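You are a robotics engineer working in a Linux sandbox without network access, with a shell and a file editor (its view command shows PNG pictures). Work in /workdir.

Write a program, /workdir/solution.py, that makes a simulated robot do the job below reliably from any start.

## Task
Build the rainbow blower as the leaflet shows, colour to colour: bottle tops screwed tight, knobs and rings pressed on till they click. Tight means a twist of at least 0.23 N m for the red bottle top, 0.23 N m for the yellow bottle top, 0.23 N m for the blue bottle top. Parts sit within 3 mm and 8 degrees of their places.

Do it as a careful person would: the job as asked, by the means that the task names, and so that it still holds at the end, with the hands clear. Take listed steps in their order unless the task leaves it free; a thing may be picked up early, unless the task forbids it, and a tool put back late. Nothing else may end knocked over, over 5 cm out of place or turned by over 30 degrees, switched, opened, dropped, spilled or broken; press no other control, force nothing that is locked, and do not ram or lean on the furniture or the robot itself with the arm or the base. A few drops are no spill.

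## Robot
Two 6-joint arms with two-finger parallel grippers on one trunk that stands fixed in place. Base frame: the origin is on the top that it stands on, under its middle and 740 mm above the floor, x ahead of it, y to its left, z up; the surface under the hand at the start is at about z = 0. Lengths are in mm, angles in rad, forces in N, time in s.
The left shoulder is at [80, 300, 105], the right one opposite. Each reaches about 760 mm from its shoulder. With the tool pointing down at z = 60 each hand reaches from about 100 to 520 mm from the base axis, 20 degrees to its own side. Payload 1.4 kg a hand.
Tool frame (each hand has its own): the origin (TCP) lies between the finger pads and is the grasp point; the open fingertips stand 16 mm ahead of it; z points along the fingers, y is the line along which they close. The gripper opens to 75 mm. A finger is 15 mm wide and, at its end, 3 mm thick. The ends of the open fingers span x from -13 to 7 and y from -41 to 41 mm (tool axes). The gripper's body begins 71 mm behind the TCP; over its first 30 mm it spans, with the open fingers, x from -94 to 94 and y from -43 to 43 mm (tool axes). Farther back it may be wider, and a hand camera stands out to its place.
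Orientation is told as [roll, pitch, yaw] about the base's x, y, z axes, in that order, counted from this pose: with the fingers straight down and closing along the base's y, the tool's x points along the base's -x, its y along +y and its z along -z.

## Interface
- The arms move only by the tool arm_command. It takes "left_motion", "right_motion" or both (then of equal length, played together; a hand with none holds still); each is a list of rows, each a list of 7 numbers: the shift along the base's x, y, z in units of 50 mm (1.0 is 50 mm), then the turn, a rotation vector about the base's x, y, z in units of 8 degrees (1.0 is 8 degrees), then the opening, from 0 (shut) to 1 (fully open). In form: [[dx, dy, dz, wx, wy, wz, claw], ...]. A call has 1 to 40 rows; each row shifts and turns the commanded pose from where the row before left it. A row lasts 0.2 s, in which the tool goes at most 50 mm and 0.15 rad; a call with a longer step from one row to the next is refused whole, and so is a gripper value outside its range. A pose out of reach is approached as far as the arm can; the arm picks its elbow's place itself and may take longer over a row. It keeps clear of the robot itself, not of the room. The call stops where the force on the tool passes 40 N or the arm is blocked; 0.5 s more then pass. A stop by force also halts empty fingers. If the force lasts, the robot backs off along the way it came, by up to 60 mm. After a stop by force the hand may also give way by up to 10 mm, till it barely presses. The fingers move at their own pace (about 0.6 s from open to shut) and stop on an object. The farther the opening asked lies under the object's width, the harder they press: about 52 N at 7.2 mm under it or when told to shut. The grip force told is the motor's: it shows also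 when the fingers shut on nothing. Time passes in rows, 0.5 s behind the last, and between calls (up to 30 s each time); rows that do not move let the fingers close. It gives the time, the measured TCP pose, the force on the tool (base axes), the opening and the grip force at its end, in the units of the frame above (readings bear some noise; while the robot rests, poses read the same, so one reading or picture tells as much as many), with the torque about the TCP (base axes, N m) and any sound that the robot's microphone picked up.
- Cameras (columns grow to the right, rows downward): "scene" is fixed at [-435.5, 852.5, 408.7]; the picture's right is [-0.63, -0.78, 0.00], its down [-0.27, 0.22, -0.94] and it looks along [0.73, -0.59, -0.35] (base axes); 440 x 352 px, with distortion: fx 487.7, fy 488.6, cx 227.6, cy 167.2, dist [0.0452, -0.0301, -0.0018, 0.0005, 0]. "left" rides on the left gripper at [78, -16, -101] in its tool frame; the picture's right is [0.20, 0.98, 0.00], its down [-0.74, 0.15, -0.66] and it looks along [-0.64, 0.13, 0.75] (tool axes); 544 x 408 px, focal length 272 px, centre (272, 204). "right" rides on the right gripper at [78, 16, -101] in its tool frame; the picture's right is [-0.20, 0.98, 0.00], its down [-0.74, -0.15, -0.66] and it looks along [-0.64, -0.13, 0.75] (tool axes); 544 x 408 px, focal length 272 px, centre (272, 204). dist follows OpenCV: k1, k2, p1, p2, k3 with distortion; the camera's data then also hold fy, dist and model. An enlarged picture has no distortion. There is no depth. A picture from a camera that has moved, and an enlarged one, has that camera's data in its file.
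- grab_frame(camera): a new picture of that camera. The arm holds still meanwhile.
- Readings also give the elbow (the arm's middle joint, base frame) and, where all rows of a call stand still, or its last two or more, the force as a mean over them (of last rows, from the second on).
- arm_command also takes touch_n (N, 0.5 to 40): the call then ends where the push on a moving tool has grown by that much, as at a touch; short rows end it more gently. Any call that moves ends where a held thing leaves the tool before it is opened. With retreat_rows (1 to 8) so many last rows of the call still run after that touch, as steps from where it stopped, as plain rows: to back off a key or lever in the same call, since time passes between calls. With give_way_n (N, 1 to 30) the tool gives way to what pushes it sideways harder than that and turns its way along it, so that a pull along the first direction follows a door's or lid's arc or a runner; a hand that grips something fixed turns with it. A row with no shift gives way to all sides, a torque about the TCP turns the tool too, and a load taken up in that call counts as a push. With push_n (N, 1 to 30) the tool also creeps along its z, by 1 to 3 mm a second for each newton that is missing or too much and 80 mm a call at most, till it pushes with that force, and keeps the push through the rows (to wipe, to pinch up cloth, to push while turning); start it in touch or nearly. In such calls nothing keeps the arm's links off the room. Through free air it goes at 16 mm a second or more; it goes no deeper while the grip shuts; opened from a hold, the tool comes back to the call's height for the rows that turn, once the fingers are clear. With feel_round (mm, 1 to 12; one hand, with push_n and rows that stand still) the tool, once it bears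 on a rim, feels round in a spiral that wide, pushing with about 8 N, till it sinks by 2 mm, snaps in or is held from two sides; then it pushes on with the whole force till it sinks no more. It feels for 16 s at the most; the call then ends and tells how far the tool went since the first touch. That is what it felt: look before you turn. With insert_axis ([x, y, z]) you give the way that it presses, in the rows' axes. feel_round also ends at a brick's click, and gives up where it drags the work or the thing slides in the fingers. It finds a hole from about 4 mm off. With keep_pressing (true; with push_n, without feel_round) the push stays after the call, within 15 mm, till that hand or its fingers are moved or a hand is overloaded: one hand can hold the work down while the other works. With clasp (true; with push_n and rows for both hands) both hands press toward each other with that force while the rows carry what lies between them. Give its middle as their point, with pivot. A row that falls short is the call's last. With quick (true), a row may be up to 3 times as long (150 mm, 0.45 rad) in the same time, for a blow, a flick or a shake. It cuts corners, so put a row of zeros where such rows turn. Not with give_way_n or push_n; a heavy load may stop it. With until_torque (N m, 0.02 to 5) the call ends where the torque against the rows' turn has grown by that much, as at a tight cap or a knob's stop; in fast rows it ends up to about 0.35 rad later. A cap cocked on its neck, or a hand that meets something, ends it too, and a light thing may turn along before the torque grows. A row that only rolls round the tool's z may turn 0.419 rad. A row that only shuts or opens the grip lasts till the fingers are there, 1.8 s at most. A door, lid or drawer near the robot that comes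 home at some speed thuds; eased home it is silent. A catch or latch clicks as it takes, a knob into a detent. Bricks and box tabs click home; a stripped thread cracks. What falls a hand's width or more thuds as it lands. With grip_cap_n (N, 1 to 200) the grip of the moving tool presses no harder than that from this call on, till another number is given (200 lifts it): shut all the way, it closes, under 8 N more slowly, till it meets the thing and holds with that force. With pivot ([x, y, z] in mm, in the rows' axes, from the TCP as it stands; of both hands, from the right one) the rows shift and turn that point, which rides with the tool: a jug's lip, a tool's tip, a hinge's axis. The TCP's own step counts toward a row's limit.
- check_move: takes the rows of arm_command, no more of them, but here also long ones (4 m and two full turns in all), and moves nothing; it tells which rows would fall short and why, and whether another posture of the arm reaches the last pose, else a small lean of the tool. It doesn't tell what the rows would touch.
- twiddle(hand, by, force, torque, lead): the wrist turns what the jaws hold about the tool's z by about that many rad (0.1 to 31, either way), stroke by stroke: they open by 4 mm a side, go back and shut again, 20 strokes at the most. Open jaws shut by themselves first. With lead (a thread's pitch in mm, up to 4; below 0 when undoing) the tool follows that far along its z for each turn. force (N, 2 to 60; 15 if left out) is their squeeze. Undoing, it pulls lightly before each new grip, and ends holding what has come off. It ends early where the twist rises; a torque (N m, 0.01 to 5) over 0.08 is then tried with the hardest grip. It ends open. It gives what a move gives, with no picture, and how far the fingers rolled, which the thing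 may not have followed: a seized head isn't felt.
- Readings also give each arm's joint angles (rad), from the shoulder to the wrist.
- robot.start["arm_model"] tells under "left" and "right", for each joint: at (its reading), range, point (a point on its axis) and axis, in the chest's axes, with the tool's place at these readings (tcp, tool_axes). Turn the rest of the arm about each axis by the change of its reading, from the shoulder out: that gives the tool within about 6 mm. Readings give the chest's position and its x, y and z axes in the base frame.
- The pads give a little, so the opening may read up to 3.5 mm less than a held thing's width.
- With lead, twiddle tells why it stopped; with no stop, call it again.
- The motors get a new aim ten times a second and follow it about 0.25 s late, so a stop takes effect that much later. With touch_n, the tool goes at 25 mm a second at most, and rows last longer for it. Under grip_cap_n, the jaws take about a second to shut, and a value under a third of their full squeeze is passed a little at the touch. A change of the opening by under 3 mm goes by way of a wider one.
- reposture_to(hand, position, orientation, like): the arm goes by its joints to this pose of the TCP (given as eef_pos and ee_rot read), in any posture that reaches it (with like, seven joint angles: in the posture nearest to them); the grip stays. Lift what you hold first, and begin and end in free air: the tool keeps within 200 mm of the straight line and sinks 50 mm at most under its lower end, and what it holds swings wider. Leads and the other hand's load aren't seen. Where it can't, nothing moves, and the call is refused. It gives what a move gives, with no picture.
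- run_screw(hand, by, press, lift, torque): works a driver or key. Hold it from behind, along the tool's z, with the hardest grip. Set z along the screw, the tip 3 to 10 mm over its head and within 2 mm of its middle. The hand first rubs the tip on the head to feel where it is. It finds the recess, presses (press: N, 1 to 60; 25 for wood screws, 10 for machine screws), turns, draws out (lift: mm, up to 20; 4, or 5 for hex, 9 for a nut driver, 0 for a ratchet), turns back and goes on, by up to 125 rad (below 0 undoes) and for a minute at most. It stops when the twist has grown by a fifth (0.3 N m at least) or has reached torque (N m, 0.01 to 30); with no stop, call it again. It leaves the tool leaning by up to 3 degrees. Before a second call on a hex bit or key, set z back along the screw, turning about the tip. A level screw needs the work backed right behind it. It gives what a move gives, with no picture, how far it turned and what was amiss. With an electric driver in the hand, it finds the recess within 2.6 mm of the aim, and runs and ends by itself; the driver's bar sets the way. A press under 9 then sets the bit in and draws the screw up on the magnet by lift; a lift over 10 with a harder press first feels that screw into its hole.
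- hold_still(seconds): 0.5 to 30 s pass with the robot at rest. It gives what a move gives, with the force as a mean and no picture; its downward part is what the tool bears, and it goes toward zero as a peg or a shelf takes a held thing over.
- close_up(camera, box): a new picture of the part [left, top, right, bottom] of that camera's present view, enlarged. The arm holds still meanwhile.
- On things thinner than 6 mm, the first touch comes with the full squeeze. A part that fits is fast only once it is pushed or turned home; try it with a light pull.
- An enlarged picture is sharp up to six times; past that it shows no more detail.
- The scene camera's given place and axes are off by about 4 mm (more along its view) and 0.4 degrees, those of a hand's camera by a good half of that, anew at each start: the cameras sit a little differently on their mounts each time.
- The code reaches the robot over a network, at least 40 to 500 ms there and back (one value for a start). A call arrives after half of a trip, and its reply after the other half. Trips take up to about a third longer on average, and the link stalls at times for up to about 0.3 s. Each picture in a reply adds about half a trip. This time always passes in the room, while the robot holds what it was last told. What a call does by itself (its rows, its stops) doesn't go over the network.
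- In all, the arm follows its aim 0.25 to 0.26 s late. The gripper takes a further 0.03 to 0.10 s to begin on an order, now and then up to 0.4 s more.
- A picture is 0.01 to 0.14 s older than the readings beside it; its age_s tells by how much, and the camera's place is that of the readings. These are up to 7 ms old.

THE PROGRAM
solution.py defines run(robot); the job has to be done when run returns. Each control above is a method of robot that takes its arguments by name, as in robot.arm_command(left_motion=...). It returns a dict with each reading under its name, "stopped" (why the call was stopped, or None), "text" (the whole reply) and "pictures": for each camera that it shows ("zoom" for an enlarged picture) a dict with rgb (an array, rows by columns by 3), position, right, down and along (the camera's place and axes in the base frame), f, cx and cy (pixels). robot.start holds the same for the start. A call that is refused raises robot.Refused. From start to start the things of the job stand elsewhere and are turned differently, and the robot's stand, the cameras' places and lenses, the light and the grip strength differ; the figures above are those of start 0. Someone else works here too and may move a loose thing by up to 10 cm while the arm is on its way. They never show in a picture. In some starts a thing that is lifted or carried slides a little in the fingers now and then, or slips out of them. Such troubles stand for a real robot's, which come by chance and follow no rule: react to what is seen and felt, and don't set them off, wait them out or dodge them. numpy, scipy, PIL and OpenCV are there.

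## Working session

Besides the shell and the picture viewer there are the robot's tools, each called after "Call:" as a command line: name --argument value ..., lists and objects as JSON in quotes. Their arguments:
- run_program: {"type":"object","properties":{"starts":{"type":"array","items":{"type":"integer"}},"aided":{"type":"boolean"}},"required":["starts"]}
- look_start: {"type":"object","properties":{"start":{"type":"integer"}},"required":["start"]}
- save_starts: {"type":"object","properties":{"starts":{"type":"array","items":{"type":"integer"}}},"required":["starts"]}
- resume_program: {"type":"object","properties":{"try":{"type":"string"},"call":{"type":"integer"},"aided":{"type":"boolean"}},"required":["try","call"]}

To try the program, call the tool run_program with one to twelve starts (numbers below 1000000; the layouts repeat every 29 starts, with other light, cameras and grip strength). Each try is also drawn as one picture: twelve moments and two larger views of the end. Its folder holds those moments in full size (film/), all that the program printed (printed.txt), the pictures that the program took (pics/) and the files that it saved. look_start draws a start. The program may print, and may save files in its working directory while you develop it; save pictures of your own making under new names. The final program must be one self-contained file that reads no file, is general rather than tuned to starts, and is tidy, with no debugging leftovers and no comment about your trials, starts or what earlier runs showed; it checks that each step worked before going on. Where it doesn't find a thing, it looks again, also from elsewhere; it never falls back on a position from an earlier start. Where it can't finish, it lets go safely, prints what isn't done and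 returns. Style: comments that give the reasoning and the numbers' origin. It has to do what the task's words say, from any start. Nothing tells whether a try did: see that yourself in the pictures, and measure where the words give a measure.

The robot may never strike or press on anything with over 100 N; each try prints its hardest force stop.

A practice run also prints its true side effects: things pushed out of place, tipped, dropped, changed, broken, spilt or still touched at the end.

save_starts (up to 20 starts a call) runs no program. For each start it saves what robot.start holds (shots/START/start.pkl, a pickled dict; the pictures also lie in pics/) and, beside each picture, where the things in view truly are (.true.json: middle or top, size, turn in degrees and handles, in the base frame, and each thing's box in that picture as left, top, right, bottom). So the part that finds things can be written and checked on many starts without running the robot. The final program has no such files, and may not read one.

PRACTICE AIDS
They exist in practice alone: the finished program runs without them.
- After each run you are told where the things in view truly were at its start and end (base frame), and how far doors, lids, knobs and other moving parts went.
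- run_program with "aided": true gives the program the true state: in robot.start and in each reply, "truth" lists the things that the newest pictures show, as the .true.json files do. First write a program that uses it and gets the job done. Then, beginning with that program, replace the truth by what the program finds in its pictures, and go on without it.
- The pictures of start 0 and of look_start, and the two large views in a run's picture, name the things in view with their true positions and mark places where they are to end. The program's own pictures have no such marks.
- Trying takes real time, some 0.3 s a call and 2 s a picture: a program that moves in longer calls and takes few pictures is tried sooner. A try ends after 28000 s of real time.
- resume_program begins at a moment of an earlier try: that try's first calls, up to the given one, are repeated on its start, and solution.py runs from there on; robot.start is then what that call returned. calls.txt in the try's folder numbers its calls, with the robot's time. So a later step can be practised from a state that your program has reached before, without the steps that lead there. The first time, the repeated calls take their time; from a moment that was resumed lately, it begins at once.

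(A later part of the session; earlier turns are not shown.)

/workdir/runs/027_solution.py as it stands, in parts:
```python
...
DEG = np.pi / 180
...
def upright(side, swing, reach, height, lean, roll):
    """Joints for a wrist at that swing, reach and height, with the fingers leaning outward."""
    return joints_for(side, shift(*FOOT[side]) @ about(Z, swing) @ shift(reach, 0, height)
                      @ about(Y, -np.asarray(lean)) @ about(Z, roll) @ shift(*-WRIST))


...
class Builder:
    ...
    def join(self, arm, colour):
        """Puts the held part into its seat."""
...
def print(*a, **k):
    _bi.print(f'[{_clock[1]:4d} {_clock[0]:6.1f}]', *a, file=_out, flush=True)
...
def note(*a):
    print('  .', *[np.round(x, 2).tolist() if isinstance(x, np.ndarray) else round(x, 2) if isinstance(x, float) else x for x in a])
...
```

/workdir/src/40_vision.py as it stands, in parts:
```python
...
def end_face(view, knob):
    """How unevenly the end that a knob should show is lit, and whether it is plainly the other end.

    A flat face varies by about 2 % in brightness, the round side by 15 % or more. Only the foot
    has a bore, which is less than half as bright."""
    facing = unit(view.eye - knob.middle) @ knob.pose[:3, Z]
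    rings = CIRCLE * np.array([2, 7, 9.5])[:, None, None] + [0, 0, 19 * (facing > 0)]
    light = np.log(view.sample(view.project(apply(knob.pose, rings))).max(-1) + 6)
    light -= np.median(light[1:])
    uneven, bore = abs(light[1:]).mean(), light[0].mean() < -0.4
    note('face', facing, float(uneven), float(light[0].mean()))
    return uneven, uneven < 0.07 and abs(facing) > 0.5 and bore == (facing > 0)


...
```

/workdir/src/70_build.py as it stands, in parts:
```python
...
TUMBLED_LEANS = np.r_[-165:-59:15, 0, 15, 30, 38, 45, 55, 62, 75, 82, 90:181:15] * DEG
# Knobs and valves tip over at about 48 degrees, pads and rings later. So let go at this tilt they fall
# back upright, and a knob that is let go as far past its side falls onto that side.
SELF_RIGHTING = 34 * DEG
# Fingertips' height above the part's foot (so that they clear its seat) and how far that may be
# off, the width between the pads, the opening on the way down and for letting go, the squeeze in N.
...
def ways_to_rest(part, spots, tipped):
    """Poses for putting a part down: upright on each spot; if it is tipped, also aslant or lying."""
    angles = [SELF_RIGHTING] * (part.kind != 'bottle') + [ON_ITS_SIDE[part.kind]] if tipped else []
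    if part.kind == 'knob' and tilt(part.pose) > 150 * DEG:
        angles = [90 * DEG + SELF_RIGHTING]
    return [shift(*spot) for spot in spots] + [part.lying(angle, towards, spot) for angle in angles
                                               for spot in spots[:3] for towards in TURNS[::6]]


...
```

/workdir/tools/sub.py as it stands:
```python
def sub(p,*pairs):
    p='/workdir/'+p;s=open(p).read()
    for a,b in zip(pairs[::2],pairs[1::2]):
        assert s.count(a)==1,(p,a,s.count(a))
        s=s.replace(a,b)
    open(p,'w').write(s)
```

```bash
cd /workdir && for d in runs/027_start{1,2,6,8,10,11,15}; do echo "== $d"; python3 - $d <<'E'
import sys,re
L=open(sys.argv[1]+'/out.txt').read().splitlines()
out=[]
for i,l in enumerate(L):
    if '. face' in l and '. sight' in L[i-1]:
        n=l[1:5].strip(); v=l.split('face')[1].split()
        out.append(f"{n}:{v[0]},{v[1]},{v[2]}")
print(' '.join(out))
E
done
```

```text
== runs/027_start1
59:0.77,0.04,0.01 62:0.69,0.09,0.01 83:-0.28,0.09,0.03 86:-0.28,0.09,0.04 93:-0.25,0.42,-0.55 105:0.78,0.01,-0.0 108:0.69,0.1,0.0 114:0.68,0.3,0.1 117:0.69,0.3,0.08 130:0.76,0.1,-0.01 134:0.83,0.04,0.02 137:0.76,0.08,0.02 143:0.74,0.24,0.12 149:0.75,0.25,0.09 162:0.83,0.09,-0.03 165:0.76,0.04,0.0 169:0.69,0.11,0.03 175:0.67,0.22,0.18 178:0.68,0.24,0.16 188:0.77,0.07,-0.01
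== runs/027_start2
51:0.75,0.03,0.0 54:0.7,0.04,0.02 71:0.82,0.03,-0.02 74:0.78,0.07,0.01 80:0.83,0.02,-0.01 83:0.76,0.06,-0.0 89:0.74,0.15,0.16 92:0.75,0.15,0.16 103:0.83,0.02,-0.0 106:0.76,0.03,0.0 109:0.69,0.05,0.0 117:0.67,0.18,0.12 121:0.68,0.19,0.12 132:0.76,0.03,0.02 135:0.76,0.02,0.0 138:0.7,0.04,0.03 148:0.66,0.15,0.11 151:0.67,0.15,0.11 162:0.75,0.03,-0.01
== runs/027_start6
59:0.77,0.04,0.01 62:0.7,0.07,0.02 79:0.76,0.04,-0.0 82:0.7,0.08,0.01 91:0.68,0.27,0.11 95:0.7,0.29,0.11 111:0.66,0.32,0.12 114:0.61,0.32,0.09 122:0.71,0.06,-0.01 126:0.76,0.04,0.01 130:0.69,0.08,0.02 138:0.68,0.21,0.16 141:0.69,0.24,0.15 156:0.68,0.25,0.1 162:0.68,0.24,0.14 172:0.74,0.07,-0.02 175:0.62,0.05,-0.01 178:0.51,0.11,0.03 186:0.45,0.12,0.03 192:0.46,0.09,0.06 209:0.45,0.15,-0.03 221:0.76,0.06,-0.01 224:0.7,0.13,0.01 230:0.67,0.19,0.13 233:0.67,0.2,0.11 243:0.76,0.05,0.02
== runs/027_start8
66:0.75,0.11,-0.11 69:0.69,0.17,0.01 133:0.75,0.07,0.01 136:0.68,0.1,0.02 145:0.68,0.37,0.13 150:0.68,0.37,0.11 161:0.68,0.37,0.09 165:0.7,0.36,0.1 173:0.69,0.38,0.09 176:0.7,0.36,0.11 183:0.77,0.13,-0.02 186:0.69,0.05,0.01 189:0.6,0.09,-0.0 195:0.57,0.13,-0.03 199:0.57,0.14,-0.01 214:0.69,0.2,-0.11
== runs/027_start10
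51:0.74,0.02,0.01 54:0.69,0.04,0.01 74:-0.97,0.0,-0.63 77:-0.95,0.01,-0.6 83:-0.94,0.42,-0.46 101:0.76,0.08,-0.71 105:0.68,0.14,-0.65 111:0.6,0.31,-0.57 114:0.6,0.23,-0.38 128:0.59,0.26,-0.46 131:0.59,0.24,-0.3 138:0.59,0.24,-0.45 141:0.59,0.23,-0.32 150:0.59,0.25,-0.46 153:0.59,0.23,-0.34 164:0.58,0.1,-0.64 175:0.81,0.01,-0.46 180:-0.97,0.02,-0.94 183:-0.96,0.01,-0.89 190:-0.93,0.41,-0.45 215:-0.97,0.07,-0.84 220:-0.94,0.15,-0.56 227:-0.93,0.41,-0.56 246:0.8,0.06,-0.58 253:-0.42,0.12,-0.7 256:-0.26,0.17,-0.09 262:-0.13,0.24,0.05 275:0.03,0.11,0.02 281:-0.38,0.06,0.02 284:-0.41,0.04,0.03 290:-0.4,0.01,-0.71 308:0.82,0.04,0.01 311:0.76,0.08,0.02 317:0.74,0.07,0.02 320:0.74,0.07,0.03 333:0.83,0.01,0.0 336:0.88,0.06,-0.07 339:0.84,0.17,-0.0 346:0.81,0.07,0.03 349:0.82,0.08,0.02 363:0.88,0.01,-0.0 366:0.81,0.06,0.01 369:0.76,0.11,0.01 375:0.72,0.3,0.1 378:0.74,0.28,0.11 392:0.83,0.09,-0.0
== runs/027_start11
59:0.77,0.09,-0.11 62:0.7,0.12,0.02 79:0.77,0.04,0.02 82:0.87,0.05,0.02 88:0.89,0.04,0.0 102:0.77,0.08,-0.01 105:0.7,0.09,0.01 111:0.67,0.27,0.15 114:0.67,0.24,0.15 126:0.68,0.25,0.14 129:0.69,0.24,0.15 138:0.69,0.23,0.14 141:0.69,0.25,0.16 148:0.76,0.08,0.02 152:0.77,0.03,-0.01 155:0.7,0.08,0.01 161:0.68,0.28,0.06 164:0.7,0.33,0.11 175:0.7,0.33,0.08 178:0.7,0.33,0.09 186:0.8,0.1,-0.05 189:0.7,0.08,-0.03 192:0.61,0.14,0.04 198:0.58,0.14,0.02 202:0.59,0.13,-0.04 218:0.59,0.1,0.03 230:0.77,0.07,0.01 233:0.7,0.12,0.04 239:0.66,0.21,0.14 242:0.67,0.19,0.12 251:0.75,0.07,0.02
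== runs/027_start15
54:0.77,0.08,-0.03 57:0.68,0.15,-0.02 81:-0.92,0.19,-0.82 87:-0.86,0.3,-0.34 96:-0.82,0.33,-0.25 112:-0.21,0.14,0.06 115:-0.28,0.1,0.03 122:-0.31,0.05,-0.59 134:0.77,0.01,-0.0 137:0.69,0.17,0.01 143:0.66,0.4,0.03 146:0.67,0.36,0.01 156:0.68,0.36,0.02 160:0.68,0.37,0.03 167:0.76,0.05,0.01 171:0.77,0.01,-0.0 174:0.69,0.08,-0.0 180:0.67,0.24,0.04 183:0.69,0.26,0.03 195:0.78,0.13,-0.07 198:0.7,0.02,0.01 201:0.61,0.05,0.02 209:0.58,0.18,-0.01 212:0.59,0.19,-0.02 224:0.72,0.07,-0.01
```

```bash
cd /workdir && cat tools/seg.sh; tools/seg.sh runs/027_start11 95 150 'face|sight|trim' | cut -c1-170 | head -90
```

```text
#!/bin/bash
# seg.sh run from to [exclude-regex]
awk -F'[][]' -v lo=$2 -v hi=$3 '{split($2,a," "); if (a[1]>=lo && a[1]<=hi) print}' /workdir/runs/$1/out.txt | grep -vE "${4:-trim|settle|turn}" | sed -E 's/^\[ *([0-9]+) +[0-9.]+\] +\.? ?/\1 /' | cut -c1-140awk: fatal: cannot open file `/workdir/runs/runs/027_start11/out.txt' for reading: No such file or directory
```

```bash
cd /workdir && grep -a -h -E "TROUBLE" runs/02[1-5]_start*/out.txt | sed -E 's/^\[[^]]*\] //' | sed -E 's/(red|yellow|blue)/C/g; s/[0-9]+/N/g' | sort | uniq -c | sort -rn | head -30; ls -d runs/02[0-5]_start* | tr '\n' ' '
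```

```text
     24 TROUBLE C valve: neither arm can get it to its place
     18 TROUBLE C knob: the C knob is not where it was
     16 TROUBLE C pad: it has not been found
     14 TROUBLE C knob: the C knob does not go into its seat
     10 TROUBLE C pad: the C terry pad is not where it was
      8 TROUBLE C knob: dropped on purpose
      7   . TROUBLE DROP C knob N [N.N, -N.N, N.N]
      5 TROUBLE C valve: dropped on purpose
      4 TROUBLE C pad: the C terry pad sits N mm and N degrees off
      4 TROUBLE C knob: the air box was not where it had been
      4 TROUBLE C bottle: the C bottle top is not where it was
      4   . TROUBLE DROP check valve N [N.N, N.N, N.N]
      2 TROUBLE C valve: the left hand is held up short of its aim
      2 TROUBLE C ring: the left hand is held up short of its aim
      2 TROUBLE C ring: dropped on purpose
      2 TROUBLE C pad: dropped on purpose
      2 TROUBLE C knob: the left hand is held up short of its aim
      2 TROUBLE C knob: the C knob sits N mm and N degrees off
      2 TROUBLE C bottle: the air box was not where it had been
      2 TROUBLE C bottle: dropped on purpose
      2   . TROUBLE DROP C terry pad N [N.N, -N.N, N.N]
      2   . TROUBLE DROP C bottle top N [N.N, -N.N, N.N]
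      1 TROUBLE C valve: the right hand is held up short of its aim
      1 TROUBLE C valve: the check valve is not where it was
      1 TROUBLE C ring: the left arm would have to go beyond its reach
      1 TROUBLE C ring: the air box was not where it had been
      1 TROUBLE C pad: the fingers closed to N mm, not on the C terry pad
      1 TROUBLE C pad: the air box was not where it had been
      1 TROUBLE C pad: the C terry pad is not seen in its place
      1 TROUBLE C pad: neither arm can get it to its place
runs/020_start0 runs/020_start1 runs/020_start11 runs/020_start12 runs/020_start13 runs/020_start15 runs/020_start19 runs/020_start21 runs/020_start3 runs/020_start4 runs/020_start6 runs/020_start8 runs/021_start10 runs/021_start14 runs/021_start16 runs/021_start2 runs/021_start21 runs/021_start3 runs/021_start4 runs/021_start5 runs/021_start6 runs/021_start7 runs/021_start8 runs/021_start9 runs/022_start14 runs/023_start10 runs/023_start14 runs/023_start15 runs/023_start16 runs/023_start17 runs/023_start18 runs/023_start20 runs/023_start21 runs/023_start5 runs/023_start6 runs/023_start8 runs/023_start9 runs/024_start5 runs/025_start0 runs/025_start1 runs/025_start11 runs/025_start12 runs/025_start2 runs/025_start3 runs/025_start4 runs/025_start7 
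```

```bash
cd /workdir && tools/seg.sh 027_start11 95 150 'face|sight|trim' | head -90
```

```text
99 choose 5.04 left 15 [180.17, -12.03, 0.0] None
103 settle [-1.43, -1.46, -2.86]
106 settle [0.03, 0.63, 1.26]
107 gripped 22.7 [-0.17, 0.33, 1.35]
111 box 1.0 333 [0.69, -2.26, -0.25, -0.09, -0.15, 0.14]
111 off [-5.82, -1.95, 32.88] 1.88
112 settle [-0.83, 1.11, -1.9]
114 box 0.99 315 [-0.65, -0.76, -0.21, -0.07, -0.2, -0.18]
114 off [0.52, 1.87, 21.92] 0.67
115 settle [-0.18, 2.94, -1.43]
117 lower [-0.09, -0.19, 16.02] [-2.2, 3.1, -0.5] False
118 lower [1.56, 0.79, 15.65] [-0.3, -0.2, 1.1] False
119 lower [1.93, 1.12, 15.51] [1.1, -1.3, 4.2] False
120 lower [2.34, 1.04, 15.95] [0.6, -2.4, 6.5] False
121 relax  [-3.2, 1.4, 8.9] 
122 felt [2.78, 3.16, 15.77] [1.0, -1.7, 2.1] False
126 box 0.99 331 [0.19, 0.49, -0.18, -0.05, -0.2, 0.15]
126 off [-0.15, 0.24, 36.21] 0.88
127 settle [0.56, -0.56, 0.29]
129 box 1.0 310 [-0.34, -0.35, -0.42, -0.06, -0.16, -0.06]
129 off [-0.85, -0.19, 20.0] 0.58
130 settle [0.93, -0.59, 1.94]
133 relax  [-0.2, -1.8, 10.8] 
134 felt [2.92, 3.87, 15.47] [0.4, -0.2, 0.3] False
138 box 1.0 333 [0.95, 1.12, -0.47, -0.06, -0.17, 0.16]
138 off [0.21, -0.77, 34.09] 0.61
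139 settle [-0.32, 1.04, -0.54]
141 box 0.99 311 [0.25, -0.09, -0.82, -0.1, -0.05, 0.07]
141 off [0.79, -0.29, 20.87] 0.46
142 settle [0.47, -0.47, -1.38]
143 relax  [-0.8, 0.1, -0.9] nd): it sank and bears again, or is held from
144 felt [-0.26, -1.18, 1.75] [-0.2, 1.2, 0.4] True
144 lower [-0.32, -1.21, 1.02] [-0.2, 1.2, 0.4] True
147 box 0.99 288 [-0.12, -0.04, 0.03, -0.16, -0.17, -0.04]
148 confirm [-0.84, -0.88, 0.22] 2.29
148 STEP knob yellow
148 choose 4.6 right 15 [207.96, -279.04, 0.02] None
```

```bash
cd /workdir && for d in runs/02[0-4]_start*; do echo "$d: $(grep -a -E 'TROUBLE|is built|Not done' $d/out.txt | sed -E 's/^\[[^]]*\] //; s/TROUBLE //' | cut -c1-60 | head -4 | tr '\n' '|')"; done
```

```text
runs/020_start0: yellow bottle: the yellow bottle top is not where it was|yellow pad: the yellow terry pad is not where it was|The blower is built.|
runs/020_start1: The blower is built.|
runs/020_start11: red pad: the red terry pad is not where it was|The blower is built.|
runs/020_start12: yellow valve: the check valve is not where it was|blue valve: the right hand is held up short of its aim|blue bottle: the blue bottle top is not where it was|The blower is built.|
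runs/020_start13: red pad: the red terry pad is not where it was|The blower is built.|
runs/020_start15: red knob: the left arm has no free way|blue valve: the left hand is held up short of its aim|blue valve: the left hand is held up short of its aim|The blower is built.|
runs/020_start19: red bottle: the right hand is held up short of its aim|yellow ring: the yellow clamp ring is not where it was|The blower is built.|
runs/020_start21: blue knob: neither arm can get it to its place|blue knob: neither arm can get it to its place|blue knob: neither arm can get it to its place|blue knob: neither arm can get it to its place|
runs/020_start3: red knob: neither arm can get it to its place|red knob: neither arm can get it to its place|red knob: neither arm can get it to its place|red knob: neither arm can get it to its place|
runs/020_start4: blue bottle: the blue bottle top is not where it was|blue bottle: the blue bottle top is not where it was|blue bottle: neither arm can get it to its place|blue bottle: neither arm can get it to its place|
runs/020_start6: red knob: the red knob sits 7 mm and 3 degrees off|yellow bottle: the yellow bottle top is not where it was|yellow bottle: the yellow bottle top is not where it was|yellow bottle: the yellow bottle top is not where it was|
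runs/020_start8: yellow valve: the check valve is not where it was|blue valve: the left hand is held up short of its aim|blue valve: the left hand is held up short of its aim|blue valve: the check valve is not where it was|
runs/021_start10: red knob: the red knob is not where it was|red knob: the right arm stopped in row 1 (right hand): the f|The blower is built.|
runs/021_start14: blue knob: the blue knob is not where it was|blue knob: the blue knob is not where it was|blue knob: the blue knob is not where it was|blue knob: the blue knob sits 3 mm and 1 degrees off|
runs/021_start16: red pad: the red terry pad sits 3 mm and 6 degrees off|red pad: the red terry pad is not where it was|red pad: the red terry pad is not where it was|red pad: it has not been found|
runs/021_start2: The blower is built.|
runs/021_start21: red pad: the fingers closed to 0 mm, not on the red terry pa|yellow pad: the yellow terry pad is not where it was|yellow pad: the air box was not where it had been|yellow pad: the yellow terry pad sits 4 mm and 8 degrees off|
runs/021_start3: The blower is built.|
runs/021_start4: blue ring: the left hand is held up short of its aim|The blower is built.|
runs/021_start5: red bottle: the air box was not where it had been|red pad: the red terry pad is not seen in its place|red pad: it has not been found|red pad: it has not been found|
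runs/021_start6: red knob: the left hand is held up short of its aim|red knob: the air box was not where it had been|red knob: the air box was not where it had been|red knob: the air box was not where it had been|
runs/021_start7: yellow knob: the yellow knob is not where it was|yellow knob: the yellow knob is not where it was|The blower is built.|
runs/021_start8: yellow bottle: the yellow bottle top is not where it was|blue pad: the blue terry pad sits 3 mm and 6 degrees off|blue pad: the blue terry pad is not where it was|blue pad: neither arm can get it to its place|
runs/021_start9: blue ring: the air box was not where it had been|yellow ring: the left hand is held up short of its aim|The blower is built.|
runs/022_start14: 
runs/023_start10: red ring: the left arm would have to go beyond its reach|The blower is built.|
runs/023_start14: yellow valve: the check valve is not where it was|The blower is built.|
runs/023_start15: red knob: the red knob has not clicked|red knob: the right arm is held up on its way|blue valve: the left hand is held up short of its aim|blue valve: the left hand is held up short of its aim|
runs/023_start16: red knob: the red knob is not where it was|blue knob: the blue knob sits 3 mm and 2 degrees off|The blower is built.|
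runs/023_start17: The blower is built.|
runs/023_start18: The blower is built.|
runs/023_start20: The blower is built.|
runs/023_start21: The blower is built.|
runs/023_start5: The blower is built.|
runs/023_start6: yellow bottle: the yellow bottle top is not where it was|The blower is built.|
runs/023_start8: blue pad: the blue terry pad sits 4 mm and 8 degrees off|The blower is built.|
runs/023_start9: The blower is built.|
runs/024_start5: grep: runs/022_start14/out.txt: No such file or directory
grep: runs/024_start5/out.txt: No such file or directory
```

```bash
cd /workdir && cp -r src /tmp/src_027 && python3 - <<'E'
exec(open('tools/sub.py').read())
sub('src/40_vision.py', '''    A flat face varies by about 2 % in brightness, the round side by 15 % or more. Only the foot
    has a bore, which is less than half as bright."""''', '''    A flat face varies by about 2 % in brightness, the round side by 15 % or more. Only the foot
    has a bore, which is a third darker or more; the lid's middle is within a tenth of the rest."""''',
'''    uneven, bore = abs(light[1:]).mean(), light[0].mean() < -0.4
    note('face', facing, float(uneven), float(light[0].mean()))
    return uneven, uneven < 0.07 and abs(facing) > 0.5 and bore == (facing > 0)''',
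'''    uneven, middle = abs(light[1:]).mean(), light[0].mean()
    note('face', facing, float(uneven), float(middle))
    return uneven, (facing > 0.5 and middle < -0.28) or (facing < -0.5 and middle > -0.15 and uneven < 0.07)''')
sub('src/70_build.py', '''# Knobs and valves tip over at about 48 degrees, pads and rings later. So let go at this tilt they fall
# back upright, and a knob that is let go as far past its side falls onto that side.
SELF_RIGHTING = 34 * DEG
''', '''# Knobs and valves tip over at about 48 degrees, pads and rings later, so at this tilt they fall back
# upright. A knob's weight is in its lid: to get off its head it has to be let go nearly on its side.
SELF_RIGHTING, OFF_ITS_HEAD = 34 * DEG, 110 * DEG
''', '''        angles = [90 * DEG + SELF_RIGHTING]''', '''        angles = [OFF_ITS_HEAD]''')
E
sed -n 1,60p /tmp/tum.py; tools/mk.sh; timeout 500 python3 /tmp/tum.py knob 180 3 8 2>&1 | tail -20
```

```text
import sys
argv=sys.argv; sys.argv=['x']; __name__='x'
exec(open('/workdir/tools/plans.py').read())
kind,tl,st,n=argv[1],float(argv[2]),argv[3],int(argv[4])
B=world_for(st);W=B.world
for k in KINDS[:KINDS.index(kind)]:
    for c,p in zip(COLOURS,sorted([p for p in W.parts if p.kind==k],key=lambda p:p.colour)):
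        p.seat=seat_for(k,c,SEATS[k].home);p.fast=True
W.move_box(W.box.pose)
vs=[p for p in W.parts if p.kind==kind]
for v in vs[1:]: W.parts.remove(v)
v=vs[0]
rng=np.random.default_rng(1);ok=0
for i in range(n):
    while True:
        place=np.r_[rng.uniform([130,-450],[500,450]),0]
        if min(s.distance(place+[0,0,8]) for s in W.solids((v,)))>BULK[kind].max()+15: break
    tw=rng.uniform(0,360)
    v.pose=v.lying(tl*DEG,tw*DEG,place)
    t0=time.time()
    T=B.takes(v)
    seat=W.box.pose@seat_for(kind,2,SEATS[kind].rest)
    out=[]
    for r in range(3):
        m=B.way(v,seat,r); out.append((round(m.cost,1),None if m.grasp is None else round(lean_of(m.grasp)/DEG),None if m.relay is None else round(tilt(m.relay)/DEG)))
        if m.cost<13+17*r: break
    ok+=np.isfinite(m.cost)
    foot=FOOT['left' if place[1]>0 else 'right'];rel=wrap(tw*DEG-np.arctan2(*(place-foot)[1::-1]))/DEG
    print(place[:2].round(),round(rel),[m.arm.side[0]+str(round(lean_of(m.grasp)/DEG)) for m in T],len(out)-1,out[-1],round(time.time()-t0,1),flush=True)
print(ok,'of',n)
2310 solution.py
[319. 405.] 30 ['l-165', 'l-150', 'l-135', 'l150', 'l165', 'l180'] 2 (np.float64(23.0), -135, 110) 3.9
[287. 295.] 149 ['l-165', 'l-150', 'l-135', 'l150', 'l165', 'l180'] 2 (np.float64(23.1), -135, 110) 4.1
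[310. 433.] -42 ['l-165', 'l-150', 'l-135', 'l150', 'l165', 'l180'] 2 (np.float64(23.0), -135, 110) 3.9
[ 232. -305.] -9 ['r-165', 'r-150', 'r-135', 'r150', 'r165', 'r180'] 2 (np.float64(21.0), 150, 110) 3.6
[357. 376.] 0 ['l-165', 'l-150', 'l-135', 'l150', 'l165', 'l180'] 2 (np.float64(23.0), -135, 110) 3.8
[153. 127.] 9 ['l-165', 'l-150', 'l-135', 'l150', 'l165', 'l180', 'r-165', 'r-150', 'r-135', 'r150', 'r165', 'r180'] 2 (np.float64(22.3), 150, 110) 4.8
[185. 288.] -108 ['l-165', 'l-150', 'l150', 'l165', 'l180'] 2 (np.float64(21.2), 150, 110) 2.6
[160. 320.] -61 ['l150', 'l165', 'l180'] 2 (np.float64(21.3), 150, 110) 2.4
8 of 8
```

```bash
cd /workdir && python3 - <<'E'
exec(open('tools/sub.py').read())
sub('src/70_build.py', '''# upright. A knob's weight is in its lid: to get off its head it has to be let go nearly on its side.''',
'''# upright. A knob stands more firmly on its head, and gets off it if let go nearly on its side.''')
E
tools/mk.sh && cp solution.py runs/028_solution.py && timeout 500 python3 tools/fake.py 3 2>&1 | tail -3
```

```text
2310 solution.py
  . 695 74 confirm [0.52, -0.3, -0.45] 0.77
The blower is built.
698 73.72463941574097
```

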